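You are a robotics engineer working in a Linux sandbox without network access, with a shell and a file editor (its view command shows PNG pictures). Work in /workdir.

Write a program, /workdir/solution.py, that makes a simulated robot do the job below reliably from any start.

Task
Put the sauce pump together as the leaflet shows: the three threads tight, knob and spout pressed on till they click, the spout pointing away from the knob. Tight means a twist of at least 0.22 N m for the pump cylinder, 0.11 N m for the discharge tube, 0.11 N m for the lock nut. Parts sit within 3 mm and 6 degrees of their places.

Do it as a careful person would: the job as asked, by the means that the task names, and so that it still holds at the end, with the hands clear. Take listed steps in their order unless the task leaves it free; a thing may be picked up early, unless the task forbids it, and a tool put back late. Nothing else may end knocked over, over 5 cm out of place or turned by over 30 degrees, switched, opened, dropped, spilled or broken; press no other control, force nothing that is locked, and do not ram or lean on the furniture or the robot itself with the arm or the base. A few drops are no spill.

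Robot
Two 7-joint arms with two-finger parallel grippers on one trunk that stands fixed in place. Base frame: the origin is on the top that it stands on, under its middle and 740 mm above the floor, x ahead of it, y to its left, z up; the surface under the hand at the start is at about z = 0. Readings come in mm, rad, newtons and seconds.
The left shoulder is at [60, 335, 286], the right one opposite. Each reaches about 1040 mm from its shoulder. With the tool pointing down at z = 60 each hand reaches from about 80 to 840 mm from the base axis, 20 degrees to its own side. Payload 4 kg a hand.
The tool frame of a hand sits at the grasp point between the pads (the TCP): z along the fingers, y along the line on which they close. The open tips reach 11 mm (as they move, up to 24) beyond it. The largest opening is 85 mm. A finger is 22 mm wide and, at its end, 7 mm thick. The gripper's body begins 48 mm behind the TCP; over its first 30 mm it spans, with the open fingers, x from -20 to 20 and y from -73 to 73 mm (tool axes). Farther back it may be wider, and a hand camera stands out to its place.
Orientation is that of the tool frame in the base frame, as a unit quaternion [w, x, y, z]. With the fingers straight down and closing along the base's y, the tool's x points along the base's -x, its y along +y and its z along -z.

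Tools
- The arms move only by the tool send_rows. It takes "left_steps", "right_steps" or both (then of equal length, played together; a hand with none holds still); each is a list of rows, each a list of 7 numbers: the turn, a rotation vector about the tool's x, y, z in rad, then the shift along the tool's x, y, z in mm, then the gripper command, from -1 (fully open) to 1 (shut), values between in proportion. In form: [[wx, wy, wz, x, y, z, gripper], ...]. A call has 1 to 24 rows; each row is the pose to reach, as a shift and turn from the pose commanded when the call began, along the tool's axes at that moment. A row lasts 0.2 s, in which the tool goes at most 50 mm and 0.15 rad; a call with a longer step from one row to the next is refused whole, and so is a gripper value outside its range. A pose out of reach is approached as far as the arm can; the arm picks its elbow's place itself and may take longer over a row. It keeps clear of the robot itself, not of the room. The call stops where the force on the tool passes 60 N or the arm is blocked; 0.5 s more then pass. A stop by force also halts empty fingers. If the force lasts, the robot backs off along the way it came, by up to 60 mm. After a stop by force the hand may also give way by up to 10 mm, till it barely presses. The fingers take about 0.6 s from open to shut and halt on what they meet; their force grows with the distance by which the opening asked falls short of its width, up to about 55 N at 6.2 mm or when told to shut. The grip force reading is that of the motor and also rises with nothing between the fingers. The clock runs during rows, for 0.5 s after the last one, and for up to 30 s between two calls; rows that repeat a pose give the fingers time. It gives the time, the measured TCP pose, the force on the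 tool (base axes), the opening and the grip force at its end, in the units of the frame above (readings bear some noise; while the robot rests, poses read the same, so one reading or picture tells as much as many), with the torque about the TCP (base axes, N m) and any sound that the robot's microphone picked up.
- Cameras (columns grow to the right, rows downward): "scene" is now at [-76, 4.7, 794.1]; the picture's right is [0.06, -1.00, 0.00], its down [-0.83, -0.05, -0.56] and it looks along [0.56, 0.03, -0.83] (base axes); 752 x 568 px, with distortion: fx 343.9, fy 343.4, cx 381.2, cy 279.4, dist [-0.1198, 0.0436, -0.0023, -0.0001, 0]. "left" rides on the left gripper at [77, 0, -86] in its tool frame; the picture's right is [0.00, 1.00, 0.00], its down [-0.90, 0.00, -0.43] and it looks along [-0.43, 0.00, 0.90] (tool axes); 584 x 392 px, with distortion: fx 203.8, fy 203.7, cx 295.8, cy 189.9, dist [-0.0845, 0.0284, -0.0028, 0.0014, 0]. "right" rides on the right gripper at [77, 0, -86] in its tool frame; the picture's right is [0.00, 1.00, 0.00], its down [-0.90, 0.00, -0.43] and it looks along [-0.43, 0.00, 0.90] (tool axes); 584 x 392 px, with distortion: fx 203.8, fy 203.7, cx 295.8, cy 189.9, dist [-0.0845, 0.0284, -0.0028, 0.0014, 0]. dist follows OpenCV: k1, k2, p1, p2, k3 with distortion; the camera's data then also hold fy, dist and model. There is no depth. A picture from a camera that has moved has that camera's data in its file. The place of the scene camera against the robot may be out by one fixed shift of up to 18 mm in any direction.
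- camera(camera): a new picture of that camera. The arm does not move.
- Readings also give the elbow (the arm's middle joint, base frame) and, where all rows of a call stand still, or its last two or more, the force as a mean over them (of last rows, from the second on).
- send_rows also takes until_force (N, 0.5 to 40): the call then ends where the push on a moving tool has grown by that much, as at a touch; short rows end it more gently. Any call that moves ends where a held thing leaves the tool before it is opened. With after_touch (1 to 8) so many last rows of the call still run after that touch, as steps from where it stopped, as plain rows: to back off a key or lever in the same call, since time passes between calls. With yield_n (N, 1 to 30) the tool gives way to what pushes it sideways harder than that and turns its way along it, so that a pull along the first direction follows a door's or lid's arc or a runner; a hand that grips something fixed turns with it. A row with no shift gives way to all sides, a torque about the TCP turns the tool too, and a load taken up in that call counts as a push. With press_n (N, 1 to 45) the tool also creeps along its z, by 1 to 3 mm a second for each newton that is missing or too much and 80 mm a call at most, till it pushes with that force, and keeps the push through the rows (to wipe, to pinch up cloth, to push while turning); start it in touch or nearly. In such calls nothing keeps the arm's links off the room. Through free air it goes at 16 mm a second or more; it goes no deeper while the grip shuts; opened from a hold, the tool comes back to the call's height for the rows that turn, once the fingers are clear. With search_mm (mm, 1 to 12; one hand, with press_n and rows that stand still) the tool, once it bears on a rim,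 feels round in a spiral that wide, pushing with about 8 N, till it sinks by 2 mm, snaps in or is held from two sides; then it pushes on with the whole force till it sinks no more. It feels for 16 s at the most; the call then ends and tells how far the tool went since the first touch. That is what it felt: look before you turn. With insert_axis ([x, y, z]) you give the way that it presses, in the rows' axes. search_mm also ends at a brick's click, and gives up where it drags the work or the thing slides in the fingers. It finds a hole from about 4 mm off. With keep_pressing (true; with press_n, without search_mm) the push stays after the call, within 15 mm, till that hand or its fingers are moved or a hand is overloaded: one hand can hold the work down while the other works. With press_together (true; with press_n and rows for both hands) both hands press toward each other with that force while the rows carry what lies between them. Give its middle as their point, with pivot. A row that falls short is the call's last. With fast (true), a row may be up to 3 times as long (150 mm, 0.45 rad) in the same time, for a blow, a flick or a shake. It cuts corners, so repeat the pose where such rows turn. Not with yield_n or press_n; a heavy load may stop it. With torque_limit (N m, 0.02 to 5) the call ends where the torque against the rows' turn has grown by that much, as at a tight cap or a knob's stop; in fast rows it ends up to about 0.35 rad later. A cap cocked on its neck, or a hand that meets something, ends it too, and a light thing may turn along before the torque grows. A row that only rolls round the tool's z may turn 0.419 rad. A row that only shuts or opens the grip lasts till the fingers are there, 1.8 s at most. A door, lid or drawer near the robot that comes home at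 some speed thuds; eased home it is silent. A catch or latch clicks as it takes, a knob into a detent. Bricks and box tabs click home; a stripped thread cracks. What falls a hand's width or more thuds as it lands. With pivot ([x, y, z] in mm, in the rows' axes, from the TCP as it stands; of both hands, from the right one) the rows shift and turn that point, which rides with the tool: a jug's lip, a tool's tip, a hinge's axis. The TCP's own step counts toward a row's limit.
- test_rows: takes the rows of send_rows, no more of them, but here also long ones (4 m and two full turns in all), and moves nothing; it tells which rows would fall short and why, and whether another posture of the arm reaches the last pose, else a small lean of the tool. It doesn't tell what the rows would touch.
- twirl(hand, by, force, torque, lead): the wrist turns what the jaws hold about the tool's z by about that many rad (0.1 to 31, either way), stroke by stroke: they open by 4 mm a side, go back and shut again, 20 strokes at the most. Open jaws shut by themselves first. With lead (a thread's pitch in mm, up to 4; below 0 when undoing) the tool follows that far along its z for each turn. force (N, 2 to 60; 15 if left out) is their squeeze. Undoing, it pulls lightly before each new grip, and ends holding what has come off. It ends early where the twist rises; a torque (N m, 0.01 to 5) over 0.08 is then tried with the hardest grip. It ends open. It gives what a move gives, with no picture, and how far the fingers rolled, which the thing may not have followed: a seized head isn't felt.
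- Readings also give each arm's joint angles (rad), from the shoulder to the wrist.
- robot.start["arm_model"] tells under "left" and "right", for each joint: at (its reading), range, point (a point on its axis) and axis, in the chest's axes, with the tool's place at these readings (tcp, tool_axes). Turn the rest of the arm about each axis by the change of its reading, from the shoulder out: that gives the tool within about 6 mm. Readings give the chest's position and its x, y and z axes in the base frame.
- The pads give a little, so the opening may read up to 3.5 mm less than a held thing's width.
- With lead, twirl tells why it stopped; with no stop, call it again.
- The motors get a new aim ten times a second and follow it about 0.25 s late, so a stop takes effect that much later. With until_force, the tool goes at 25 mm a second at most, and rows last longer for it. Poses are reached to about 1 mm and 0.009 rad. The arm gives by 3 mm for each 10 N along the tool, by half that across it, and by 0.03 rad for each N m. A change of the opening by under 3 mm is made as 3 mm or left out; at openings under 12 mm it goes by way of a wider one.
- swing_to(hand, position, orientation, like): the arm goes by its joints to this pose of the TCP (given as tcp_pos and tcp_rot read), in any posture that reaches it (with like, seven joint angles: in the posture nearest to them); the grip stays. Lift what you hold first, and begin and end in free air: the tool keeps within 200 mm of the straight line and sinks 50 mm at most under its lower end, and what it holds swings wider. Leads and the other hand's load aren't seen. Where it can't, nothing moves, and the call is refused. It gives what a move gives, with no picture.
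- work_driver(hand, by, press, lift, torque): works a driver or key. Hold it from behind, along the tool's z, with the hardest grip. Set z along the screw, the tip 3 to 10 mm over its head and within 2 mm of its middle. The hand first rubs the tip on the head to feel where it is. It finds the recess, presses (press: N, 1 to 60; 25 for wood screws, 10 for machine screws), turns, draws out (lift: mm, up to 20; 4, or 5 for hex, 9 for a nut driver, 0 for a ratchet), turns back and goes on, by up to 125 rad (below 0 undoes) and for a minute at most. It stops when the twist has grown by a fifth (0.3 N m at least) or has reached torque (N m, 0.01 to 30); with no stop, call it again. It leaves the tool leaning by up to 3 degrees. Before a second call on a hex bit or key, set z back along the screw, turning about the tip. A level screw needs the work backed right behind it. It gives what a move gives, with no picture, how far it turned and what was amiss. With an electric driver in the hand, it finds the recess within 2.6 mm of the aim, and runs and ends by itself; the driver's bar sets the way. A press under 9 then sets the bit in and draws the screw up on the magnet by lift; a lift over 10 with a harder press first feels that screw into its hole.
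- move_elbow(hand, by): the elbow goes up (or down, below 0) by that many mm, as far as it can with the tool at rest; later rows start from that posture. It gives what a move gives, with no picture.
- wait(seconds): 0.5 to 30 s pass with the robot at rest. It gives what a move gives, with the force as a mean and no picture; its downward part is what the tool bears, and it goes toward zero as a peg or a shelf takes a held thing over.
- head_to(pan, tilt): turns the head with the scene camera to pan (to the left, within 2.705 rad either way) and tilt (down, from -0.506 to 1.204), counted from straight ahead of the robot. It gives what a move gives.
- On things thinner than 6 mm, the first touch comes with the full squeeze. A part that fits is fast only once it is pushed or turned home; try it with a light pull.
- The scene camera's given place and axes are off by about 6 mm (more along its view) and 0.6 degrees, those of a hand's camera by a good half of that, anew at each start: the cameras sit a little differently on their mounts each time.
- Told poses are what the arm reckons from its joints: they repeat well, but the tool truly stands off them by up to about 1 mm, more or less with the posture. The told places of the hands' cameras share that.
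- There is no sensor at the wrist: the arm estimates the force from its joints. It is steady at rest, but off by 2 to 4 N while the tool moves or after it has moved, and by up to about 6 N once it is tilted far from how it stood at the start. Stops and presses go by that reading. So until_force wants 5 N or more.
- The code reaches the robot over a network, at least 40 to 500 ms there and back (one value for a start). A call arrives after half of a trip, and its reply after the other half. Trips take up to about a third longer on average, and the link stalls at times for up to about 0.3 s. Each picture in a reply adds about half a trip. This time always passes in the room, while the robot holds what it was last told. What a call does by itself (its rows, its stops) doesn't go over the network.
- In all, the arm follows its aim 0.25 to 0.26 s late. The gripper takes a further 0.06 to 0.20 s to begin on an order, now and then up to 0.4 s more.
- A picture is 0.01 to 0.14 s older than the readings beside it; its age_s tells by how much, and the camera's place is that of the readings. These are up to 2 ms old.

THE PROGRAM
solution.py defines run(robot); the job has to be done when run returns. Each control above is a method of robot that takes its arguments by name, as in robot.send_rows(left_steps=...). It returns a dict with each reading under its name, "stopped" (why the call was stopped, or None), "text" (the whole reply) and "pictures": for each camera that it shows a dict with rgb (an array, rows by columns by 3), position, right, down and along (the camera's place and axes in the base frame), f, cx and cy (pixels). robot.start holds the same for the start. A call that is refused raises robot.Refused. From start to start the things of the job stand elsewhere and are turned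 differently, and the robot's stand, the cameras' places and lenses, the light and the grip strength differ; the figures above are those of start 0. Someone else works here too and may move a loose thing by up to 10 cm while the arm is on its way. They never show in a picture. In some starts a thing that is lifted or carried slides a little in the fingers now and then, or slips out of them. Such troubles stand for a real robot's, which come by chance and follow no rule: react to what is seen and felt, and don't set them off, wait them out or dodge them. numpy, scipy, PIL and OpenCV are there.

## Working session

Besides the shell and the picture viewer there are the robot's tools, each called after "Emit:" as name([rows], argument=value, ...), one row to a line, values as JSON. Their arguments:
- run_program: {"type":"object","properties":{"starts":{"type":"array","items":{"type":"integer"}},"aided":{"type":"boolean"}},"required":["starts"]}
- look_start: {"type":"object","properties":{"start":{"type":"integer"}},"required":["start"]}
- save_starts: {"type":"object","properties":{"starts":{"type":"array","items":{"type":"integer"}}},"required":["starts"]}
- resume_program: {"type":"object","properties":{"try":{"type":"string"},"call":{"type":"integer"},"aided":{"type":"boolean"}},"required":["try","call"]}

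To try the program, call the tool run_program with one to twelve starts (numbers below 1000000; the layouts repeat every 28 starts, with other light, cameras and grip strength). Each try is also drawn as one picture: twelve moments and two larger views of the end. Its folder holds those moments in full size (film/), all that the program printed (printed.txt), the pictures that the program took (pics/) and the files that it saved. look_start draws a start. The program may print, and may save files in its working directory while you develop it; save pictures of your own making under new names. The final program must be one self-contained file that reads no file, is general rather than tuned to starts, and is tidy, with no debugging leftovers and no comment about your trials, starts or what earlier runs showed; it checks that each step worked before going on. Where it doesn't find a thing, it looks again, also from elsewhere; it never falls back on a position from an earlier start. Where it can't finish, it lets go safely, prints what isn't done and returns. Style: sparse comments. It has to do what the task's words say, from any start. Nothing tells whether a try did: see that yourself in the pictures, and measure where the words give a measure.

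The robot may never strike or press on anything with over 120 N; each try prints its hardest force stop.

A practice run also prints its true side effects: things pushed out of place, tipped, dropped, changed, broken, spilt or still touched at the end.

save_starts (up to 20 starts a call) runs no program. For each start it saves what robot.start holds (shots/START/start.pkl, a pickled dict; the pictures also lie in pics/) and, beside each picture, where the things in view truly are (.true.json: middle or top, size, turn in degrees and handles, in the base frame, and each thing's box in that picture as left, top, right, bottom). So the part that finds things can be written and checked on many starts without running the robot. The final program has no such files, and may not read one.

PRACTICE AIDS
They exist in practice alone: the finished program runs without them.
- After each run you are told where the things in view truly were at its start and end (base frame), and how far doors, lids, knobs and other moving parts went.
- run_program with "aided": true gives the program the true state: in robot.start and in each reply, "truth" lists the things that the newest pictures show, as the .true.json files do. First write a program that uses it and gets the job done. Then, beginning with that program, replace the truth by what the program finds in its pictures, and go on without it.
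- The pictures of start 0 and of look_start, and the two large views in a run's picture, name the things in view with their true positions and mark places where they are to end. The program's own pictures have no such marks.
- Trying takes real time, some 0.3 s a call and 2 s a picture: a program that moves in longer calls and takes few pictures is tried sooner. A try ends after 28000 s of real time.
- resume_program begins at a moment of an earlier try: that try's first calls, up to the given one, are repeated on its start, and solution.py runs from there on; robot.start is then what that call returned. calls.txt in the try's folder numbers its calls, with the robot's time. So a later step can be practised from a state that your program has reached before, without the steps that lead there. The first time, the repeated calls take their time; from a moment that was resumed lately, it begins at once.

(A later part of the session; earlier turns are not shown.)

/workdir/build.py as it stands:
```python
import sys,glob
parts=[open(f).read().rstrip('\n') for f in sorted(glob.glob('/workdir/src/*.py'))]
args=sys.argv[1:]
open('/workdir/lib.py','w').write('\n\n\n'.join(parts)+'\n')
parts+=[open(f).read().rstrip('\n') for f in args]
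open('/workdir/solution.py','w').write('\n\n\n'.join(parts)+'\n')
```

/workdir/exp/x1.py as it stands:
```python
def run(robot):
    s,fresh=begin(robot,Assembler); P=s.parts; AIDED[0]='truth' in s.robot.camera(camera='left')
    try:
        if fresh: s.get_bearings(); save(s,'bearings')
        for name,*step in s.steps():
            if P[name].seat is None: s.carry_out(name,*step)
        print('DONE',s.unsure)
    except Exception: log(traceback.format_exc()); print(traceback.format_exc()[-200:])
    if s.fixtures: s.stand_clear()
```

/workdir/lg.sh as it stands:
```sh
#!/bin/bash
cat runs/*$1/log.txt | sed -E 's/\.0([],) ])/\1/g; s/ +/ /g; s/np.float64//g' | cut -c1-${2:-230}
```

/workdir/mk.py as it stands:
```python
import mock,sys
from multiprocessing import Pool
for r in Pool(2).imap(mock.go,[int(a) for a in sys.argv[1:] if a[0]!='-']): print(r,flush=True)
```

```bash
cd /workdir && cat src/i_bench.py && grep -n "locked\|s.plate" mock.py src/*.py | head -20; sed -n 60,110p mock.py
```

```text
TABLE = Solid(pose((500, 0, -50)), (2000, 2000, 50))
POSTS = [Solid(pose((60, y, 150)), (60, 190)) for y in (-335, 335)] + [Solid(pose((-60, 0, 400)), (70, 50, 450))]
TOOL_DOWN = axes_from(-UP, -EX)
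PARKING = {"left": pose((300, 450, 350), TOOL_DOWN), "right": pose((420, -520, 380), TOOL_DOWN)}
SURVEY = {"right": [(-330, 60, 305, 0.0), (-340, -80, 305, -0.8), (-200, -100, 305, -1.6), (-130, 70, 305, -0.8)],
          "left": [(60, 40, 400, 3.1), (230, 70, 305, 3.1), (230, -120, 305, 2.3), (30, -150, 305, 1.6),
                   (40, 70, 305, 1.6), (-130, 0, 305, 2.3)]}
ALIKE = 0.55


class Bench:
    """The robot, and what it knows of the things before it."""

    def __init__(self, robot):
        self.robot, self.state, self.heard = robot, robot.start, []
        self.arms = {name: Arm(self, name) for name in HANDS}
        self.parts = {part.name: part for part in kit()}
        self.body, self.plate = self.parts["body"], self.parts["bridge plate"]
        self.body.seat = np.eye(4)
        self.board, self.last, self.fixtures, self.mistaken, self.failures = None, None, [], [], {}
        self.moved, self.released, self.doubted, self.unsure, self.locked = set(), set(), [], [], False

    def surfaces(self):
        return [TABLE, BOARD.solids[0].moved(self.board)]

    def things(self, *without):
        return self.fixtures + [solid for part in self.parts.values() if part.T is not None and part not in without
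                                for solid in part.solids()]

    def solids(self, *without):
        return self.surfaces() + self.things(*without)

    def loose(self):
        held = [arm.part for arm in self.arms.values()]
        return [part for part in self.parts.values() if part.seat is None and part not in held]

    def make_way(self, arm, solids=None):
        """Parks the other arm."""
        for other in self.arms.values():
            if other is not arm and gap(other.T, PARKING[other.name])[0] > 30:
                other.travel(PARKING[other.name], solids or self.solids())

    def unknown_room(self):
        """Where things may be, as long as they haven't been seen."""
        return [TABLE, *POSTS, Solid(self.board @ pose((0, -40, 90)), (420, 200, 85)),
                Solid(self.board @ pose((0, 330, 135)), (380, 115, 135))]

    def view_from_above(self, arm, place, roll, solids):
        """A picture from a place over the board, or from as near to it as the arm gets."""
        eye, down = apply(self.board, place), rot(UP * roll) @ -self.board[:3, 1]
        inward = unit((arm.kin.points[1] - eye) * (1, 1, 0))
        poses = np.array([arm.camera_pose(eye + back * inward, eye + back * inward - UP + 0.2 * d, d)
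                          for back in range(0, 181, 30) for d in (rot(UP * turn) @ down for turn in (0, 0.8, -0.8))])
        costs = arm.effort(poses, solids) + 0.2 * np.arange(len(poses))
        costs[clearance(carried(arm.body(), poses), solids) < 8] = np.inf
        for k in [k for k in np.argsort(costs) if np.isfinite(costs[k])][:3]:
            try:
                arm.travel(poses[k], solids)
                return [arm.picture()]
            except Trouble:
                continue
        return []

    def survey(self, solids, aside=0.0):
        views = []
        for name, places in SURVEY.items():
            arm = self.arms[name]
            self.make_way(arm, solids)
            arm.grip(FULLY_OPEN)
            for u, v, z, roll in places:
                views += self.view_from_above(arm, (u + aside, v + aside, z), roll, solids)
        return views

    def scene(self):
        return View(self.robot.camera(camera="scene")["pictures"]["scene"])

    def get_bearings(self):
        """Finds the board, the leaflet and the parts, and learns how the cameras sit on the hands."""
        for arm in self.arms.values():
            arm.move(shifted(arm.T, UP * max(1.0, 360 - arm.T[2, 3])))
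        for arm in self.arms.values():
            arm.travel(PARKING[arm.name], [Solid(pose((500, 0, 0)), (2000, 2000, 280))])
        overview = self.scene()
        self.board = find_board(overview)
        for tilt in (1.15, 0.8):
            if self.board is None:
                self.robot.head_to(pan=0.0, tilt=tilt)
                overview = self.scene()
                self.board = find_board(overview)
        if self.board is None:
            raise Trouble("the board is not to be seen")
        views = self.survey(self.unknown_room())
        homed = [part for part in self.parts.values() if part.home is not None]
        scenery = sum((part.shape.moved(part.home) for part in homed), BOARD + BODY)
        turned = self.board @ pose((*2 * BOARD_MIDDLE, 0), rot(UP * np.pi))
        self.board, _ = max((fit(scenery, T, views, freedom((16, 16, 0), (0, 0, 0.02))) for T in (self.board, turned)),
                            key=lambda f: f[1])
        self.board, support = adjust(scenery, self.board, views, 8.0)
        if support < 0.3:
            raise Trouble("the board does not look as it should")
        leaflet, support = find_leaflet(overview, self.board, views)
        stand = LEAFLET.solids + [Solid(pose((0, 40, 80)), (170, 55, 80))]
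        self.body.T = self.board
        self.fixtures = POSTS + [
            Solid(self.board @ pose((u, v, top / 2)), (radius, top / 2)) for u, v, radius, top in PEGS] + (
            [s.moved(leaflet, 0.5) for s in stand] if support > 0.2 else self.unknown_room()[-1:])
        self.search(views, (-540, -290), (480, 250))
        for arm in reversed(self.arms.values()):
            self.make_way(arm)
            views += self.study(arm, self.over_body(arm), self.board[:3, 3] + 30 * UP)
        self.board, _ = adjust(scenery, self.board, views, 3.0, self.things(self.body, *homed)[len(self.fixtures):])
        self.body.T = self.board

    def over_body(self, arm):
        poses = np.array([self.board @ pose(UP * z, rot(UP * turn) @ TOOL_DOWN)
                          for z in (100, 150, 220) for turn in np.arange(0, 6.2, np.pi / 4)])
        costs = arm.effort(poses, self.solids()) + poses[:, 2, 3] / 50
        costs[clearance(carried(arm.body(), poses), self.solids()) < 15] = np.inf
        return poses[np.argmin(costs)]

    def search(self, views, low, high):
        """Looks for all missing parts within a rectangle on the board's axes. Gives the finds that stayed doubtful."""
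        if not views:
            return []
        for part in self.loose():
            if part.T is None and part.home is not None:
                T, likeness = settle_on(part, self.board @ part.home, views, POSTS, 1.0, self.board)
                part.T = T if likeness > ALIKE else None
        missing = [part for part in self.loose() if part.T is None]
        known, doubts = self.things(), []
        maps = Search(views, self.board, known, low, high)
        finds = [(*settle_on(part, T, views, known, 3.5, self.board), part) for part in missing for T in maps.proposals(part, 4)]
        for *found, part in sorted(finds, key=lambda f: -f[1]):
            centre = apply(found[0], part.middle)
            if part.T is not None or found[1] < 0.24 or any(p is part and norm(c - centre) < 8 for p, c in self.mistaken):
                continue
            if found[1] < 0.6 and part.size < 25 and not self.occupied(part, found[0]):
                found = try_rests(part, found, views, known, self.board)
            T, likeness = polish(part, found, views, known, 8, self.board) if found[1] < 0.9 else found
            if not self.occupied(part, T):
                if likeness > ALIKE:
                    part.T = T
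                elif not any(p is part and norm(c - centre) < 40 for p, c in doubts):
                    doubts.append((part, centre))
        return doubts

    def occupied(self, part, T):
        points = apply(T, thinned(skin([Solid(s.T, 0.5 * s.half) for s in part.shape.solids]), 60))
        inside = [solid.distance(points) < 1 for solid in self.things(part)]
        return np.any(inside, axis=0).mean() > 0.15

    def search_around(self, views, point, reach=150):
        middle = apply(inverse(self.board), point)[:2]
        self.search(views, middle - reach, middle + reach)

    def look_around(self, point, height):
        arm = min(self.arms.values(), key=lambda a: norm(a.kin.points[1] - point))
        self.make_way(arm)
        arm.grip(FULLY_OPEN)
        u, v, _ = apply(inverse(self.board), point)
        views = [view for du, dv in ((-70, 0), (70, 0), (0, -70))
                 for view in self.view_from_above(arm, (u + du, min(v, 90) + dv, height), SURVEY[arm.name][1][3], self.solids())]
        self.search_around(views, point, 0.8 * height)

    def locate(self, part, near=None):
        """Makes sure that the part's place is known, looking again, closer and from elsewhere if need be."""
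        if part.T is None and near is not None:
            self.look_around(near, 310)
        for aside in (0.0, -50.0):
            if part.T is None:
                views = self.survey(self.solids(), aside)
                self.recheck(views)
                doubts = self.search(views, (-620, -330), (560, 330))
                self.mistaken = []
                for centre in [c for p, c in doubts if p is part][:2]:
                    if part.T is None:
                        self.look_around(centre, 210 + 0.6 * max(p.height for p in self.loose() if p.T is None))
        if part.T is None:
            raise Missing(f"the {part.name} is not to be found")

    def recheck(self, views, *without):
        """Forgets the places of loose parts that are plainly no longer there. Gives those places."""
        gone = []
        for part in self.loose():
            if part.T is not None and part not in without:
                others, points = self.things(part), apply(part.T, part.core)
                clear = [v for v in views if norm(v.eye - part.centre) < 380 and v.sees(points, others, 25).mean() > 0.8]
                if clear and settle_on(part, part.T, clear, others, 2.0, self.board)[1] < 0.4:
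                    gone.append(part.centre)
                    part.T = None
        return gone

    def study(self, arm, T, point, onward=(), aside=0 * EX):
        """Two pictures of a point: one with the tool turned about it, and one from near T."""
        solids, views = self.solids(), []
        for turns, beyond in (((1.57, -1.57, 1.1, -1.1, 0.6, -0.6), ()), ((0.0,), onward)):
            choices = [(turn, lift, share) for turn in turns for lift in (0, 25, 60, 110) for share in (1, 0)]
            poses = np.array([motion(np.r_[0, 0, lift, 0, 0, turn], point) @ T @ pose(aside * share)
                              for turn, lift, share in choices])
            costs = arm.effort(poses, solids) + [1.2 * abs(abs(turn) - 1.57) + lift / 50 - share for turn, lift, share in choices]
            room = clearance(carried(arm.body(), poses), solids)
            costs += np.where(room > min(8.0, room.max() - 1), 0, np.inf)
            eyes = (poses @ arm.mount)[:, :3, 3]
            costs += [3 * any(s.hides(point[None], eye, 0)[0] and s.distance(point) > 1 for s in solids) for eye in eyes]
            best = [k for k in np.argsort(costs) if np.isfinite(costs[k])]
            for k, insist in [(k, False) for k in best[:3]] + [(k, True) for k in best[:len(turns) == 1]]:
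                try:
                    arm.travel(poses[k], solids, beyond, insist)
                except Trouble:
                    continue
                views.append(arm.picture())
                break
        return views
src/i_bench.py:21:        self.moved, self.released, self.doubted, self.unsure, self.locked = set(), set(), [], [], False
src/k_steps.py:147:            blocked = ~reached
src/k_steps.py:150:                blocked |= space < min(least, space[0] - 0.5)
src/k_steps.py:151:            room.append(angles[max(np.argmax(np.r_[blocked, True]) - 1, 0)])
src/k_steps.py:356:            seen, _ = fit(plate.shape, plate.T, [arm.picture()], freedom((1, 1, 0), (0, 0, 0.015)), self.things(plate))
src/k_steps.py:426:        if not self.locked:
src/k_steps.py:428:            self.locked = True
src/k_steps.py:430:            self.unsure.append("the plate had to be turned after it was locked, which may have eased the discharge tube")
wrap(Handler,'let_go',let_go)
def study(old,s,arm,*a,**k):
    V=old(s,arm,*a,**k)
    if len(V)<2: say('   views',len(V),CUR[0],traceback.extract_stack()[-3].name)
    return V
wrap(Bench,'study',study)
PL=[]
def nm(old,s,part,seat):
    t=time.process_time(); r=old(s,part,seat); (arm,way,T,end),final=r; tl=lambda M:round(np.degrees(np.arccos(np.clip(M[2,2],-1,1))))
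    PL.append(f"{arm.name[0]}{tl(T)}>{'F' if final else tl(end)}p{180-tl(way[0])}"+('!%.0fs'%(time.process_time()-t) if time.process_time()-t>8 else '')); return r
wrap(Handler,'next_move',nm)
lib.print=lambda *a:say('   PRINT',*a)
def load(st):
    f=[re.search(r'c(\d+)\] === checkpoint bearings',open(l).read()) and l for l in sorted(glob.glob(f'runs/*_start{st}/log.txt'))]; l=[x for x in f if x][-1]
    c=re.search(r'c(\d+)\] === checkpoint bearings',open(l).read())[1]; d,_,_=pickle.load(open(l.replace('log.txt',f'ck_{c}.pkl'),'rb'))
    s=Assembler.__new__(Assembler); s.released=set(); s.doubted=[]; s.unsure=[]; s.__dict__.update(d); s.moved=set(s.moved); s.robot=Robot(s)
    for a in s.arms.values(): a.rig=s; a.robot=s.robot; a.touched=False
    for p in kit(): s.parts[p.name].__dict__.update({k:v for k,v in p.__dict__.items() if k not in('T','seat')})
    return s
def snap(s,f):
    r=s.robot; pickle.dump(s,open(f,'wb'))
def go(st,tweak=None,only=None):
    s=pickle.load(open(f'mk/{st}_{only.split()[-1] if "collar" not in only and "ball" not in only else only.split()[0]}.pkl','rb')) if only else load(st)
    for p in kit(): s.parts[p.name].__dict__.update({k:v for k,v in p.__dict__.items() if k not in('T','seat')})
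    for a in s.arms.values(): a.kin.low[3]=0.2
    OUT.clear(); t=time.process_time(); line=[]
    if tweak: tweak(s)
    def alarm(*a): raise TimeoutError
    import signal; signal.signal(signal.SIGALRM,alarm)
    for name,*step in s.steps():
        CUR[0]=name; PL.clear(); signal.alarm(70)
        if only:
            if name!=only: continue
        else: snap(s,f'mk/{st}_{name.split()[-1] if "collar" not in name and "ball" not in name else name.split()[0]}.pkl')
        try: s.carry_out(name,*step)
        except (Trouble,TimeoutError) as e:
            say('   FAILED',name); p=s.parts[name]; p.seat=pose((step[1],0,step[2])); s.place_pump(s.body.T)
            for a in s.arms.values(): a.part=None
        if len(PL)>1 or '-v' in sys.argv: line.append(name.split()[-1]+' '+' '.join(PL))
    signal.alarm(0); CUR[0]='end'; s.stand_clear(); o=[]
    for x in OUT:
        if x not in o: o.append(x)
    return f"== {st}: sim {s.state['clock']:.0f}s cpu {time.process_time()-t:.0f}s | "+' | '.join(line)+''.join('\n'+x for x in o)+(f'\n   hits {s.robot.hits}'.replace('np.float64','') if s.robot.hits else '')
```

```bash
cd /workdir && sed -i 's/s.doubted=\[\]; s.unsure=\[\]; s.__dict__.update(d); s.moved=set(s.moved); s.robot=Robot(s)/s.doubted=[]; s.unsure=[]; s.locked=False; s.__dict__.update(d); s.plate=s.parts["bridge plate"]; s.moved=set(s.moved); s.robot=Robot(s)/' mock.py && export OMP_NUM_THREADS=1 OPENBLAS_NUM_THREADS=1; (time python3 mk.py 84 91 | tail -12); python3 build.py exp/dev.py exp/x1.py; cp -r src src_bak_058
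```

```text
== 84: sim 1586s cpu 167s | ball l0>0p0 l0>Fp0 | cylinder l90>90p90 l90>0p45 l0>Fp0 | tube r93>0p90 r0>Fp0 | nut r0>Fp0 r180>90p135!13s l90>0p60 l0>Fp0 r180>90p135!13s l90>0p60 l0>Fp0 r180>90p135!13s l90>0p60 l0>Fp0 | spout r106>102p103!15s l102>Fp50
   swing discharge tube right
   views 1 discharge tube hover
   swing plunger right
   PRINT lock nut: the lock nut slid over its thread
   FAILED lock nut
== 91: sim 1155s cpu 49s | ball l0>0p15 l0>Fp0 | cylinder l73>0p30 l0>Fp0 | tube l93>0p60 l0>Fp0
   views 1 spout take
   hits {('lock nut', 'close_on', 'hand'): (-1.3)}
real	2m48.021s
user	3m35.090s
sys	0m1.337s
```

Emit:
run_program(starts=[120,136])

```text
start 120: the program ran to its end; ended at 1899 s after 1146 calls; force stops 0; side effects: none; picture: runs/058_start120/film.png
truly, at the start (base frame, mm): large valve ball middle [386.0, 27.0, 20.0], turned 72.0 degrees; cylinder seal middle [651.0, -28.0, 23.0], turned 135.0 degrees; plunger middle [610.0, -267.0, 96.0], turned 67.0 degrees; bridge plate middle [435.0, 230.0, 24.0], turned 135.0 degrees; guide bush middle [642.0, 41.0, 20.0], turned -141.0 degrees; gauging collar middle [752.0, -108.0, 22.0], turned 135.0 degrees; gauging collar middle [706.0, -154.0, 22.0], turned 135.0 degrees; return spring middle [358.0, -1.0, 37.0], turned 37.0 degrees; spring washer middle [516.0, 106.0, 24.0], turned 135.0 degrees; pump cylinder middle [772.0, -51.0, 33.0], turned -140.0 degrees; discharge tube middle [487.0, -130.0, 23.0], turned -84.0 degrees; lock nut middle [385.0, 156.0, 18.0], turned -30.0 degrees; pump knob middle [274.0, 277.0, 16.0], turned -16.0 degrees; pump spout middle [553.0, 14.0, 21.0], turned 164.0 degrees; sauce pump leaflet middle [318.0, -220.0,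 133.0], turned 140.0 degrees; pump body middle [484.0, -10.0, 25.0], turned 135.0 degrees
truly, at the end (base frame, mm): cylinder seal middle [495.0, -32.0, 28.0], turned 113.0 degrees; plunger middle [495.0, -32.0, 134.0], turned 39.0 degrees; bridge plate middle [480.0, -14.0, 119.0], turned 129.0 degrees; guide bush middle [495.0, -32.0, 124.0], turned -148.0 degrees; gauging collar middle [495.0, -32.0, 146.0], turned 108.0 degrees; gauging collar middle [495.0, -32.0, 136.0], turned 127.0 degrees; return spring middle [494.0, -32.0, 176.0], turned 17.0 degrees; spring washer middle [495.0, -32.0, 203.0], turned 128.0 degrees; pump cylinder middle [495.0, -31.0, 73.0], turned 78.0 degrees; discharge tube middle [456.0, 16.0, 94.0], turned -61.0 degrees; lock nut middle [456.0, 16.0, 127.0], turned -46.0 degrees; pump knob middle [495.0, -32.0, 224.0], turned 4.0 degrees; pump spout middle [438.0, 38.0, 171.0], turned 129.0 degrees; sauce pump leaflet middle [318.0, -220.0, 133.0], turned 140.0 degrees
white ball: the white ball slipped from the fingers
blue ball: the blue ball slipped from the fingers
knob: the right arm found no way to [ 544. -155.   73.]
DONE []

start 136: the program ran to its end; ended at 2270 s after 1188 calls; force stops 0; side effects: none; picture: runs/058_start136/film.png
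truly, at the start (base frame, mm): large valve ball middle [370.0, 211.0, 20.0], turned -158.0 degrees; small valve ball middle [396.0, 144.0, 19.0], turned 3.0 degrees; cylinder seal middle [651.0, -28.0, 23.0], turned 135.0 degrees; plunger middle [897.0, -160.0, 10.0], turned -135.0 degrees; bridge plate middle [435.0, 230.0, 24.0], turned 135.0 degrees; guide bush middle [539.0, -155.0, 20.0], turned -158.0 degrees; gauging collar middle [752.0, -108.0, 22.0], turned 135.0 degrees; gauging collar middle [706.0, -154.0, 22.0], turned 135.0 degrees; return spring middle [700.0, 16.0, 37.0], turned -4.0 degrees; spring washer middle [516.0, 106.0, 24.0], turned 135.0 degrees; pump cylinder middle [435.0, -135.0, 26.0], turned -167.0 degrees; discharge tube middle [257.0, 163.0, 23.0], turned 103.0 degrees; lock nut middle [626.0, 101.0, 18.0], turned -141.0 degrees; pump knob middle [353.0, 117.0, 28.0], turned -34.0 degrees; pump spout middle [395.0, -64.0, 17.0], turned 119.0 degrees; sauce pump leaflet middle [256.0, -158.0, 133.0], turned 140.0 degrees
truly, at the end (base frame, mm): cylinder seal middle [505.0, -27.0, 28.0], turned 176.0 degrees; plunger middle [504.0, -26.0, 134.0], turned 28.0 degrees; bridge plate middle [489.0, -9.0, 119.0], turned 133.0 degrees; guide bush middle [505.0, -26.0, 124.0], turned -139.0 degrees; gauging collar middle [504.0, -27.0, 146.0], turned 107.0 degrees; gauging collar middle [504.0, -26.0, 136.0], turned 136.0 degrees; return spring middle [504.0, -26.0, 176.0], turned -54.0 degrees; spring washer middle [504.0, -26.0, 203.0], turned 155.0 degrees; pump cylinder middle [505.0, -26.0, 73.0], turned 56.0 degrees; discharge tube middle [463.0, 20.0, 94.0], turned -103.0 degrees; lock nut middle [463.0, 20.0, 127.0], turned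 -150.0 degrees; pump knob middle [504.0, -26.0, 224.0], turned -82.0 degrees; pump spout middle [445.0, 41.0, 171.0], turned 131.0 degrees
DONE []
```

```bash
cd /workdir; for s in 120 136; do echo == $s; ./lg.sh 058_start$s 330 | grep -E "PRINT|tighten|stroke|true_plate|swivel|push|  !|checkpoint|REFUSED|GONE|stopped" ; done | cut -c1-330
```

```text
== 120
[154s c55] === checkpoint bearings
[169s c65] > send_rows {} stopped in row 1 (left hand): the held thing left the tool; 
[169s c65] PRINT white ball: the white ball slipped from the fingers
[218s c101] === checkpoint white ball
[248s c115] > send_rows {} stopped in row 4 (right hand): the held thing left the tool; 
[249s c115] PRINT blue ball: the blue ball slipped from the fingers
[300s c152] === checkpoint blue ball
[341s c177] === checkpoint seal
[435s c221] stroke 9 z 116.3 F [ 3. 0. 13.] M 0.13 w 40.5 g 48.4 
[457s c232] stroke 23 z 113.8 F [-2. 2. 15.] M 0.22 w 40.7 g 47.9 
[473s c240] stroke 13 z 113.7 F [-2. 2. 18.] M 0.08 w 40.7 g 48 
[486s c247] stroke 13 z 112.4 F [-1. 3. 16.] M 0.03 w 40.7 g 48.7 
[503s c255] stroke 13 z 112.2 F [-3. 0. 14.] M 0.04 w 40.7 g 48.3 
[516s c263] stroke 7 z 111.2 F [-2. 0. 16.] M 0.08 w 40.5 g 48.6 
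[541s c300] tighten True need 0.30 M4 w40 g49 (-1.3); M13 w40 g48 (-1.1); M10 w40 g48 (-1.3); M6 w40 g49 (-1.3); M13 w40 g48 (-1.5); M-1 w40 g48 (-1.5); M14 w40 g49 (-1.7); M7 w40 g48 (-1.9); M16 w40 g48 (-2); M21 w40 g49 (-2.1); M34 w40 g48 (-2.2); M53 w40 g49 (-2); M76 w40 g48 (-2.2); M81 w40.5 g49 (-2.1); M84 w40.5 g49 (-2.3)
[554s c308] === checkpoint cylinder
[633s c361] stroke 7 z 135.1 F [-6. 3. 13.] M 0.19 w 23.7 g 48.3 
[652s c373] stroke 14 z 134.7 F [ 1. 2. 13.] M -0.01 w 23.7 g 48.8 
[672s c382] stroke 13 z 133.6 F [ 1. 1. 12.] M 0.11 w 23.9 g 48.7 
[687s c391] stroke 13 z 132.3 F [ 4. 3. 11.] M 0.09 w 23.9 g 49.2 
[701s c399] stroke 13 z 131.3 F [ 0. -1. 8.] M 0.11 w 23.9 g 48.7 
[718s c407] stroke 13 z 130.8 F [ 2. 2. 12.] M 0.05 w 23.9 g 48.6 
[730s c416] stroke 5 z 130.2 F [-0. -2. 13.] M 0.13 w 23.7 g 49.1 
[763s c470] tighten True need 0.20 M10 w23.7 g49 (-4.4); M25 w23.7 g50 (-4.4); M4 w23.7 g48 (-4.7); M14 w23.7 g49 (-5); M17 w23.7 g48 (-4.7); M13 w23.7 g48 (-4.3); M15 w23.7 g49 (-4.7); M26 w23.7 g48 (-4.5); M32 w23.7 g49 (-4.4); M24 w23.7 g49 (-4.5); M28 w23.7 g49 (-4.4); M39 w23.7 g49 (-4.7); M60 w23.7 g49 (-4.9); M57 w23.7 g4
[776s c478] === checkpoint discharge tube
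[836s c509] === checkpoint plunger
[922s c573] true_plate hole [-24.1 -1.8 116. ] 
[922s c573] === checkpoint bridge plate
[961s c596] stroke 6 z 155 F [-2. 0. 14.] M -0.10 w 26.9 g 48.6 
[976s c608] stroke 9 z 155.5 F [ 1. 1. -0.] M 0.04 w 28.1 g 48.9 
[987s c616] stroke 9 z 153.5 F [0. 0. 1.] M -0.13 w 27.6 g 49.1 
[997s c624] stroke 9 z 153.9 F [1. 2. 1.] M -0.15 w 26.9 g 48.8 
[1006s c631] stroke 9 z 153.9 F [1. 2. 1.] M 0.08 w 28.1 g 49 
[1017s c639] stroke 9 z 153.4 F [2. 3. 1.] M -0.04 w 27.6 g 48.9 
[1028s c647] stroke 9 z 152.7 F [ 0. -3. 1.] M 0.08 w 26.9 g 48.3 
[1036s c653] stroke 9 z 151.9 F [ 2. 1. -0.] M 0.05 w 28.1 g 48.7 
[1046s c661] stroke 8 z 151.6 F [ 2. 0. -2.] M 0.05 w 28.1 g 48.9 
[1056s c668] stroke 9 z 151.1 F [0. 2. 1.] M 0.10 w 28.1 g 48.6 
[1065s c675] stroke 9 z 150.6 F [ 2. 0. -0.] M -0.08 w 26.9 g 48.7 
[1076s c683] stroke 9 z 149.8 F [2. 1. 0.] M -0.02 w 28.1 g 48.9 
[1087s c691] stroke 9 z 149.3 F [-2. 1. 0.] M 0.00 w 27.6 g 48.9 
[1095s c697] stroke 9 z 149.6 F [1. 4. 1.] M -0.04 w 26.9 g 48.9 
[1106s c705] stroke 9 z 148.6 F [1. 3. 0.] M 0.08 w 28.1 g 49.6 
[1116s c713] stroke 9 z 148.6 F [ 0. -0. 0.] M -0.07 w 27.6 g 49.1 
[1126s c721] stroke 9 z 147.7 F [-1. 1. -0.] M 0.07 w 26.9 g 48.6 
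[1137s c729] stroke 9 z 147.3 F [-2. 1. 1.] M -0.05 w 28.1 g 48.9 
[1144s c735] stroke 2 z 147.3 F [-1. 3. 1.] M 0.01 w 28.1 g 49.1 
[1176s c791] tighten True need 0.12 M-5 w28.1 g49 (-5); M0 w28.1 g49 (-4.7); M-4 w28.1 g49 (-4.8); M10 w28.1 g49 (-4.7); M14 w28.1 g49 (-4.8); M21 w28.1 g49 (-4.6); M-10 w28.1 g49 (-4.8); M-3 w28.1 g48 (-4.5); M3 w28.1 g49 (-4.6); M12 w28.1 g49 (-4.2); M16 w28.1 g49 (-4.2); M5 w28.1 g49 (-4); M-3 w28.1 g49 (-4); M7 w28.1 g49 (-4
[1195s c801] true_plate hole [-24.8 0.6 116. ] 
[1195s c801] === checkpoint lock nut
[1257s c838] === checkpoint guide bush
[1308s c866] === checkpoint first collar
[1362s c894] === checkpoint second collar
[1411s c923] === checkpoint spring
[1459s c952] === checkpoint washer
[1599s c993] REFUSED swing_to it found no way there; nothing moved
[1600s c995] REFUSED swing_to it found no way there; nothing moved
[1610s c997] REFUSED swing_to it found no way there; nothing moved
[1611s c999] REFUSED swing_to it found no way there; nothing moved
[1611s c999] PRINT knob: the right arm found no way to [ 544. -155. 73.]
[1746s c1065] push 245.6:3 245.5:6 245.5:9 245.5:12 245.5:14 245.3:17 245.2:20 245.2:23 245.2:26 244.8:28 lowest 241.4 w 37.3 no click 
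[1775s c1086] push 263.9:10 263.9:12 263.9:14 263.8:17 263.8:20 263.7:23 263.7:26 263.6:29 263.0:31 lowest 259.2 w 0 CLICK 
[1784s c1092] === checkpoint knob
[1874s c1136] push 199.7:6 199.6:9 199.5:13 198.7:15 lowest 187.7 w 12 CLICK 
[1882s c1142] === checkpoint spout
[1882s c1142] PRINT DONE []
== 136
[173s c53] === checkpoint bearings
[239s c83] === checkpoint white ball
[292s c110] === checkpoint blue ball
[344s c137] === checkpoint seal
[420s c176] stroke 5 z 115.9 F [-2. -0. 10.] M -0.06 w 40.2 g 41.9 
[441s c186] stroke 14 z 114.8 F [-3. -1. 16.] M -0.04 w 39.8 g 41.7 
[461s c194] stroke 13 z 114.2 F [-6. -3. 15.] M -0.02 w 39.8 g 40 
[480s c202] stroke 13 z 111.9 F [-4. -1. 15.] M -0.06 w 39.8 g 39.8 
[498s c210] stroke 13 z 111 F [-4. -0. 17.] M 0.00 w 39.8 g 42.5 
[518s c219] stroke 13 z 110.9 F [-3. 2. 15.] M 0.01 w 39.8 g 41.5 
[536s c228] stroke 6 z 110.6 F [-4. -3. 14.] M 0.07 w 39.8 g 40.3 
[589s c280] tighten True need 0.22 M-10 w40.2 g42 (-0.2); M-11 w40.2 g42 (-0.2); M-4 w39.8 g42 (-0.2); M-6 w39.8 g42 (-0.1); M-3 w39.8 g41 (-0.1); M1 w39.8 g42 (-0.2); M5 w39.8 g42 (-0.2); M10 w39.8 g42 (-0.2); M11 w39.8 g42 (-0.2); M9 w39.8 g42 (-0.2); M8 w39.8 g41 (-0.2); M3 w39.8 g42 (-0.1); M-1 w39.8 g42 (-0.2); M-6 w39.8 g4
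[605s c288] === checkpoint cylinder
[694s c330] stroke 7 z 129.8 F [-5. -2. 12.] M -0.08 w 23.8 g 41.9 
[717s c342] stroke 13 z 129.2 F [-8. -3. 12.] M 0.05 w 23.8 g 41.7 
[735s c350] stroke 13 z 128.1 F [-7. -2. 13.] M -0.02 w 23.8 g 41.8 
[754s c359] stroke 13 z 126.7 F [-3. 1. 12.] M -0.05 w 24.2 g 41.7 
[772s c368] stroke 13 z 126 F [-3. 1. 12.] M -0.12 w 24.2 g 41.8 
[789s c375] stroke 13 z 125.5 F [-2. 3. 12.] M -0.13 w 24.2 g 41.5 
[804s c384] stroke 5 z 124.7 F [-7. -0. 12.] M 0.04 w 24.2 g 42 
[872s c452] tighten True need 0.09 M-18 w23.8 g42 (-0.3); M-12 w23.8 g42 (-0.5); M-14 w23.8 g42 (-0.6); M-10 w23.8 g42 (-0.6); M-3 w23.8 g42 (-0.7); M0 w23.8 g42 (-0.8); M3 w23.8 g42 (-0.8); M7 w23.8 g42 (-1); M7 w23.8 g42 (-0.9); M10 w23.8 g42 (-1.1); M6 w23.8 g42 (-1.1); M19 w23.8 g42 (-1.2); M13 w24.2 g42 (-1.2); M20 w24.2 g4
[888s c460] === checkpoint discharge tube
[1022s c524] === checkpoint plunger
[1103s c565] true_plate hole [-22.9 -2.2 116. ] 
[1103s c565] === checkpoint bridge plate
[1162s c589] stroke 2 z 156.1 F [-1. -0. 13.] M 0.11 w 28.1 g 41.5 
[1180s c600] stroke 6 z 157.1 F [-0. 0. -1.] M -0.05 w 28.1 g 41.4 
[1192s c608] stroke 5 z 156.7 F [-4. -1. 0.] M 0.20 w 28.1 g 42 
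[1204s c615] stroke 5 z 156.3 F [-1. -0. 0.] M 0.32 w 26.9 g 42.5 
[1217s c624] stroke 5 z 155.9 F [-1. -1. -1.] M 0.30 w 26.9 g 41.3 
[1228s c632] stroke 5 z 155.6 F [-1. -2. -0.] M 0.23 w 27.7 g 41.5 
[1243s c641] stroke 5 z 155.2 F [-1. 0. -0.] M 0.31 w 28.1 g 41.7 
[1256s c650] stroke 5 z 154.8 F [-1. -0. 0.] M 0.33 w 28.1 g 42.2 
[1268s c658] stroke 5 z 154.4 F [-0. -2. -0.] M 0.22 w 27.7 g 41.6 
[1279s c666] stroke 5 z 155.3 F [-2. -0. 2.] M 0.33 w 26.9 g 41.8 
[1292s c675] stroke 5 z 154.7 F [-2. -0. -0.] M 0.13 w 26.9 g 41.2 
[1302s c681] stroke 5 z 154.1 F [-2. 0. 1.] M 0.24 w 26.9 g 41.7 
[1313s c689] stroke 5 z 153.2 F [-1. -1. -1.] M 0.17 w 26.9 g 41.8 
[1324s c696] stroke 5 z 153.6 F [-1. 1. -0.] M 0.11 w 27.3 g 41.7 
[1335s c704] stroke 5 z 153.4 F [-1. 0. -1.] M 0.12 w 27.7 g 41.6 
[1346s c712] stroke 5 z 152.9 F [-2. -1. 0.] M 0.14 w 27.7 g 41.7 
[1357s c720] stroke 5 z 152 F [-1. 1. -1.] M 0.16 w 28.1 g 42.1 
[1368s c728] stroke 5 z 151.3 F [ 2. -1. 0.] M 0.24 w 27.7 g 42 
[1381s c736] stroke 5 z 152 F [-1. -1. -0.] M 0.19 w 27.7 g 41.9 
[1392s c744] stroke 5 z 152.1 F [-2. -0. 0.] M 0.23 w 26.9 g 41.6 
[1403s c752] stroke 5 z 152 F [-2. -1. -1.] M 0.17 w 26.9 g 41.6 
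[1415s c760] stroke 5 z 151.1 F [-2. -0. 1.] M 0.05 w 26.9 g 42.2 
[1426s c768] stroke 5 z 151.3 F [-2. -1. -1.] M 0.24 w 26.9 g 42 
[1438s c776] stroke 5 z 151 F [-1. -1. 0.] M 0.25 w 27.3 g 41.6 
[1449s c784] stroke 5 z 150.8 F [-2. -0. 1.] M 0.08 w 27.7 g 41.8 STOP
[1462s c792] stroke 6 z 150.2 F [ 0. -0. 1.] M 0.17 w 27.3 g 41.7 
[1474s c800] stroke 6 z 150.1 F [-2. 1. -1.] M 0.21 w 28.1 g 41.5 
[1487s c808] stroke 6 z 149.2 F [0. 0. 0.] M 0.15 w 28.1 g 41.9 
[1498s c815] stroke 7 z 149.5 F [-2. 0. -0.] M 0.15 w 26.5 g 41.9 
[1512s c824] stroke 5 z 149.2 F [-3. -1. 0.] M 0.12 w 26.9 g 41.8 
[1524s c832] stroke 5 z 148.7 F [ 1. 1. -1.] M 0.04 w 26.9 g 41.6 
[1535s c840] stroke 5 z 148 F [ 0. -1. 0.] M 0.26 w 26.9 g 42.1 
[1564s c867] tighten True need 0.30 M21 w28.1 g42 (-3.5); M23 w28.1 g42 (-3.7); M21 w28.1 g42 (-3.4); M31 w28.1 g42 (-3.3); M14 w28.1 g42 (-3.3); M24 w28.1 g42 (-3.3); M32 w28.1 g41 (-3.2); M35 w28.1 g42 (-2.8); M55 w28.1 g42 (-3.4); M48 w28.1 g42 (-3.1); 
[1592s c878] true_plate hole [-24.1 -1. 116. ] 
[1592s c878] === checkpoint lock nut
[1716s c952] === checkpoint guide bush
[1789s c982] === checkpoint first collar
[1854s c1012] === checkpoint second collar
[1923s c1042] === checkpoint spring
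[1984s c1071] === checkpoint washer
[2058s c1107] push 246.3:1 246.2:4 246.1:7 246.1:10 245.9:13 245.9:14 245.8:18 245.1:21 lowest 242.3 w 37.1 CLICK 
[2069s c1113] === checkpoint knob
[2250s c1180] push 199.4:2 199.3:5 199.2:8 199.2:11 199.1:14 199.1:17 198.9:21 198.2:23 lowest 188 w 12.1 CLICK 
[2261s c1186] === checkpoint spout
[2261s c1186] PRINT DONE []
```

View /workdir/runs/058_start136/film.png

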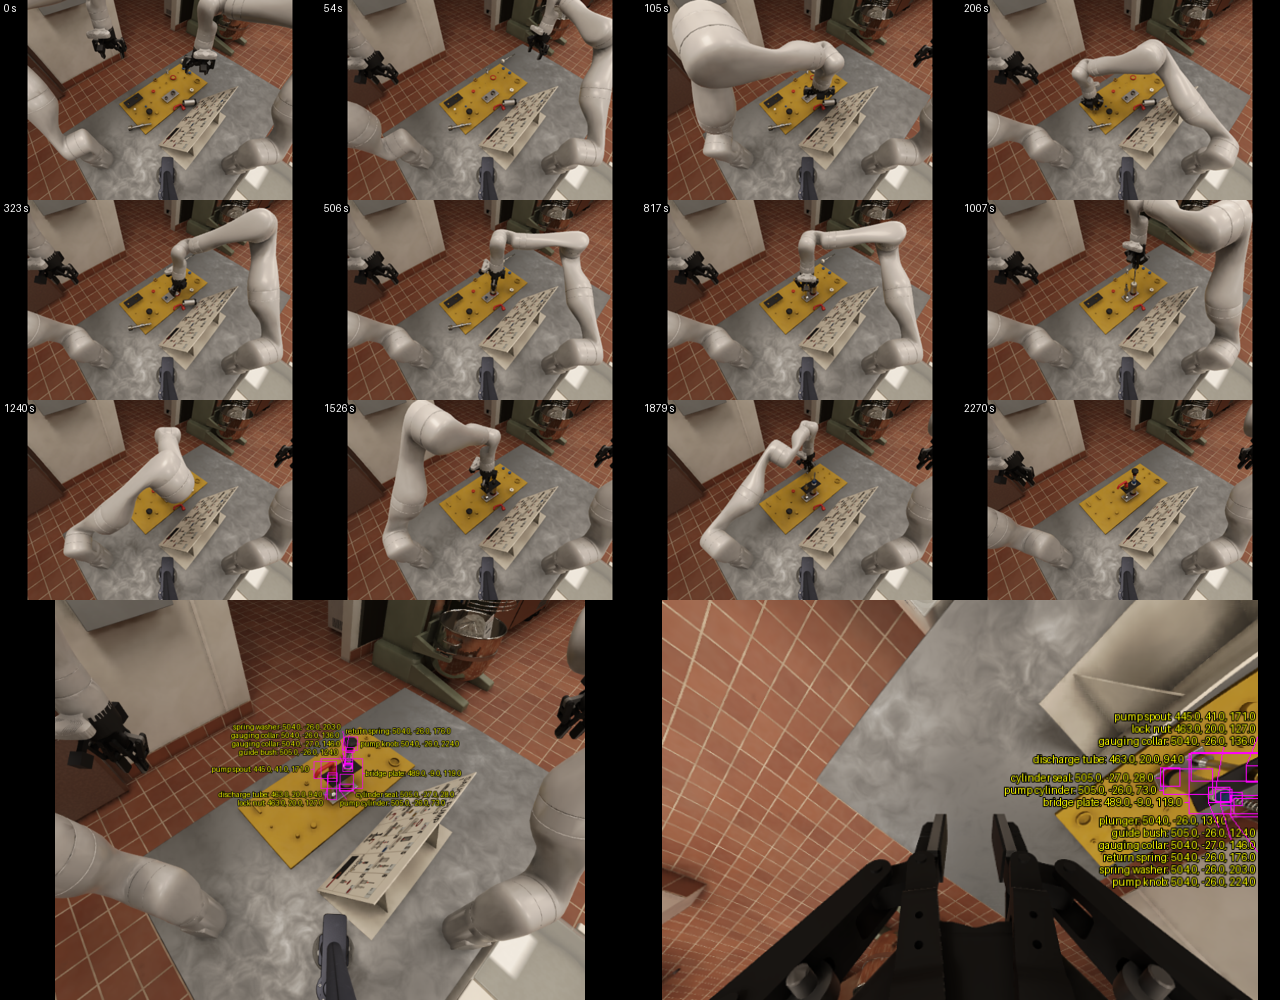

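```bash
cd /workdir && for d in runs/058_* runs/052_*; do a=$(ls -tr --time-style=+%H:%M -l $d/vw 2>/dev/null| sed -n 2p | awk '{print $6}'); b=$(ls -t --time-style=+%H:%M -l $d/vw | sed -n 2p | awk '{print $6}'); echo $d $a $b $(ls $d/vw | wc -l) pics $(stat -c %y $d/log.txt | cut -c12-16); done; ls runs/058_start120; du -sh runs; df -h /workdir | tail -1; head -3 runs/058_start120/calls.txt
```

```text
runs/058_start120 02:32 03:22 207 pics 03:22
runs/058_start136 02:32 03:32 188 pics 03:32
runs/052_start100 21:58 22:46 149 pics 22:46
runs/052_start108 21:58 22:13 123 pics 22:13
runs/052_start84 21:58 22:54 179 pics 22:54
runs/052_start85 21:58 22:53 189 pics 22:53
runs/052_start86 21:58 22:21 96 pics 22:21
runs/052_start87 21:58 22:44 131 pics 22:44
runs/052_start88 21:58 23:48 407 pics 23:48
runs/052_start89 21:58 22:47 138 pics 22:47
runs/052_start90 21:58 22:51 134 pics 22:51
runs/052_start91 21:58 22:38 119 pics 22:38
runs/052_start93 21:58 22:52 141 pics 22:52
runs/052_start94 21:58 22:55 174 pics 22:55
calls.txt
ck_101.pkl
ck_1092.pkl
ck_1142.pkl
ck_152.pkl
ck_177.pkl
ck_308.pkl
ck_478.pkl
ck_509.pkl
ck_55.pkl
ck_573.pkl
ck_801.pkl
ck_838.pkl
ck_866.pkl
ck_894.pkl
ck_923.pkl
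ck_952.pkl
film
film.png
log.txt
pics
printed.txt
solution.py
th
vw
7.1G	runs
/dev/vda        252G  8.8G   73G  11% /
1 0.1 s camera
2 1.0 s send_rows
3 2.1 s send_rows
```

```bash
cd /workdir && ./lg.sh 058_start136 1500 | grep -E "tighten" | sed -E 's/ w[0-9.]+ g[0-9]+//g'; ./lg.sh 058_start120 1500 | grep -E "tighten" | sed -E 's/ w[0-9.]+ g[0-9]+//g'; ./lg.sh 058_start136 170 | sed -n '/checkpoint lock nut/,/checkpoint guide bush/p' | grep -v "  >"; ./lg.sh 058_start136 170 | sed -n '/checkpoint knob/,/checkpoint spout/p'| grep -v " >"
```

```text
[589s c280] tighten True need 0.22 M-10 (-0.2); M-11 (-0.2); M-4 (-0.2); M-6 (-0.1); M-3 (-0.1); M1 (-0.2); M5 (-0.2); M10 (-0.2); M11 (-0.2); M9 (-0.2); M8 (-0.2); M3 (-0.1); M-1 (-0.2); M-6 (-0.1); M1 (-0.1); M-7 (-0.3); M5 (-0.2); M22 (-0.1); M42 (-0.4); M58 (-0.2); M71 (-0.8); M63 (-1); 
[872s c452] tighten True need 0.09 M-18 (-0.3); M-12 (-0.5); M-14 (-0.6); M-10 (-0.6); M-3 (-0.7); M0 (-0.8); M3 (-0.8); M7 (-1); M7 (-0.9); M10 (-1.1); M6 (-1.1); M19 (-1.2); M13 (-1.2); M20 (-1.2); M12 (-1.3); M21 (-1.3); M9 (-1.5); M17 (-1.5); M23 (-1.5); M38 (-1.9); M41 (-1.9); M36 (-2.2); M34 (-2.2); M30 (-2.1); M14 (-2.1); M15 (-2.2); M27 (-2.3); M25 (-2.3); M38 (-2.6); M36 (-2.8); 
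[1564s c867] tighten True need 0.30 M21 (-3.5); M23 (-3.7); M21 (-3.4); M31 (-3.3); M14 (-3.3); M24 (-3.3); M32 (-3.2); M35 (-2.8); M55 (-3.4); M48 (-3.1); 
[541s c300] tighten True need 0.30 M4 (-1.3); M13 (-1.1); M10 (-1.3); M6 (-1.3); M13 (-1.5); M-1 (-1.5); M14 (-1.7); M7 (-1.9); M16 (-2); M21 (-2.1); M34 (-2.2); M53 (-2); M76 (-2.2); M81 (-2.1); M84 (-2.3); 
[763s c470] tighten True need 0.20 M10 (-4.4); M25 (-4.4); M4 (-4.7); M14 (-5); M17 (-4.7); M13 (-4.3); M15 (-4.7); M26 (-4.5); M32 (-4.4); M24 (-4.5); M28 (-4.4); M39 (-4.7); M60 (-4.9); M57 (-4.9); M39 (-5.3); M45 (-5.2); M33 (-5); M29 (-5.2); M27 (-5.2); M40 (-5.3); M41 (-5.3); M50 (-5.4); M51 (-5.5); 
[1176s c791] tighten True need 0.12 M-5 (-5); M0 (-4.7); M-4 (-4.8); M10 (-4.7); M14 (-4.8); M21 (-4.6); M-10 (-4.8); M-3 (-4.5); M3 (-4.6); M12 (-4.2); M16 (-4.2); M5 (-4); M-3 (-4); M7 (-4); M7 (-4); M10 (-4.1); M9 (-3.8); M9 (-3.7); M8 (-4); M0 (-4.1); M-4 (-4.4); M12 (-4.3); M24 (-4.6); M35 (-5); M39 (-5.6); 
[1592s c878] === checkpoint lock nut
[1592s c878] plan guide bush 1.8s left final w 28 pitch 25 tool tilt 24 -> 25 from [-141. 64.1 19.4] t 0.9
[1608s c884] examine guide bush 0.5s True [-140.5 62. 19.5] t 0 like 1.13 th [101, 102]
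[1617s c888] taken guide bush width 26.9/28 now 26.9 grip 19.9
[1627s c892] pump 0.4s sup 0.59 moved 1.2 [-0.1 -3.9] -3.7 [103, 104]
[1627s c892] held guide bush 0.59 d [-0.13 0.4 -0.06] [-0. -0.8 -0. ] end [-4.3 0.43 30.56] th 105
[1627s c892] mouth off (tool) [0.03 0.29 0.01] [106]
[1633s c895] probe guide bush sunk 0.5/88.5 end [-24.5 0. 218.1] F [-2. 2. -1.] 
[1642s c902] probe guide bush sunk -0.4/88.5 end [-25.1 1.2 218.9] F [-1. 0. 0.] 
[1652s c909] probe guide bush sunk -0.3/88.5 end [-24.6 -0.4 218.8] F [-1. 0. -1.] 
[1668s c918] probe guide bush sunk 90.5/88.5 end [-25.1 -0.5 128. ] F [-0. 0. -2.] 
[1677s c925] probe guide bush sunk -0.8/2.5 end [-24.4 -1. 121.9] F [-0. 0. -0.] 
[1686s c932] probe guide bush sunk -0.9/2.5 end [-24.6 0.1 121.9] F [-2. -1. -1.] 
[1695s c939] probe guide bush sunk -0.8/2.5 end [-24.1 -2. 121.7] F [-1. -0. -2.] 
[1704s c946] probe guide bush sunk 2.6/2.5 end [-25.4 -0.6 118.4] F [-3. 2. -0.] 
[1716s c952] pump 1.4s sup 0.48 moved 0.1 [-0.2 -4. ] -2.9 [107, 108]
[1716s c952] inspect guide bush like 0.91 d [ 0.1 0.2 -0. ] rot [0.4 0.2 0. ] [109, 110] True
[1716s c952] 
[1716s c952] === checkpoint guide bush
[2069s c1113] === checkpoint knob
[2069s c1113] plan spout 19.3s left to [-156.6 -33.2 30.8] t102 w 21.6 pitch 90 tool tilt 14 -> 12 from [ 26.4 101.6 16.7] t 76.5
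[2108s c1120] examine spout 0.1s True [ 27.4 102.4 17.1] t 76.9 like 0.96 th [161, 162]
[2119s c1126] taken spout width 21.8/21.6 now 21.8 grip 40.8
[2127s c1128] held spout 0.64 d [0.04 0.14 0.44] [-0.5 -0.8 -0. ] end [-9.82 0.1 17.43] th 163
[2135s c1132] plan spout 0.4s left final w 21.6 pitch 50 tool tilt 52 -> 50 from [-120. -30. 21.7] t 102.0
[2150s c1136] examine spout 0.1s True [-119.6 -30.8 22.4] t 99.6 like 1.02 th [164]
[2164s c1142] taken spout width 21.8/21.6 now 21.8 grip 41.1
[2175s c1147] pump 2.8s sup 0.43 moved 1.3 [-1.7 -3.7] -3.7 [165, 166]
[2175s c1147] held spout 0.62 d [-0.1 0.35 0.31] [ 0.1 0.1 -0.1] end [ 7.13 0.27 26.99] th 167
[2175s c1147] mouth off (tool) [-0.33 0.16 0.4 ] [168]
[2191s c1155] probe spout sunk 9.7/9 end [ 37.8 -0.6 151.2] F [-1. 2. -2.] 
[2202s c1161] pump 2.2s sup 0.37 moved 0.5 [-2.1 -3.9] -3.5 [169, 170]
[2202s c1161] inspect spout like 0.95 d [1.1 0.5 2. ] rot [ 0.1 -0.4 -3.5] [171, 172] True
[2250s c1180] push 199.4:2 199.3:5 199.2:8 199.2:11 199.1:14 199.1:17 198.9:21 198.2:23 lowest 188 w 12.1 CLICK 
[2261s c1186] pump 1.9s sup 0.43 moved 1.6 [-3.1 -2.7] -4.2 [173, 174]
[2261s c1186] inspect spout like 1.07 d [ 0.3 -0.1 3.4] rot [ 0.1 -0.5 0.2] [175, 176] True
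[2261s c1186] 
[2261s c1186] === checkpoint spout
```

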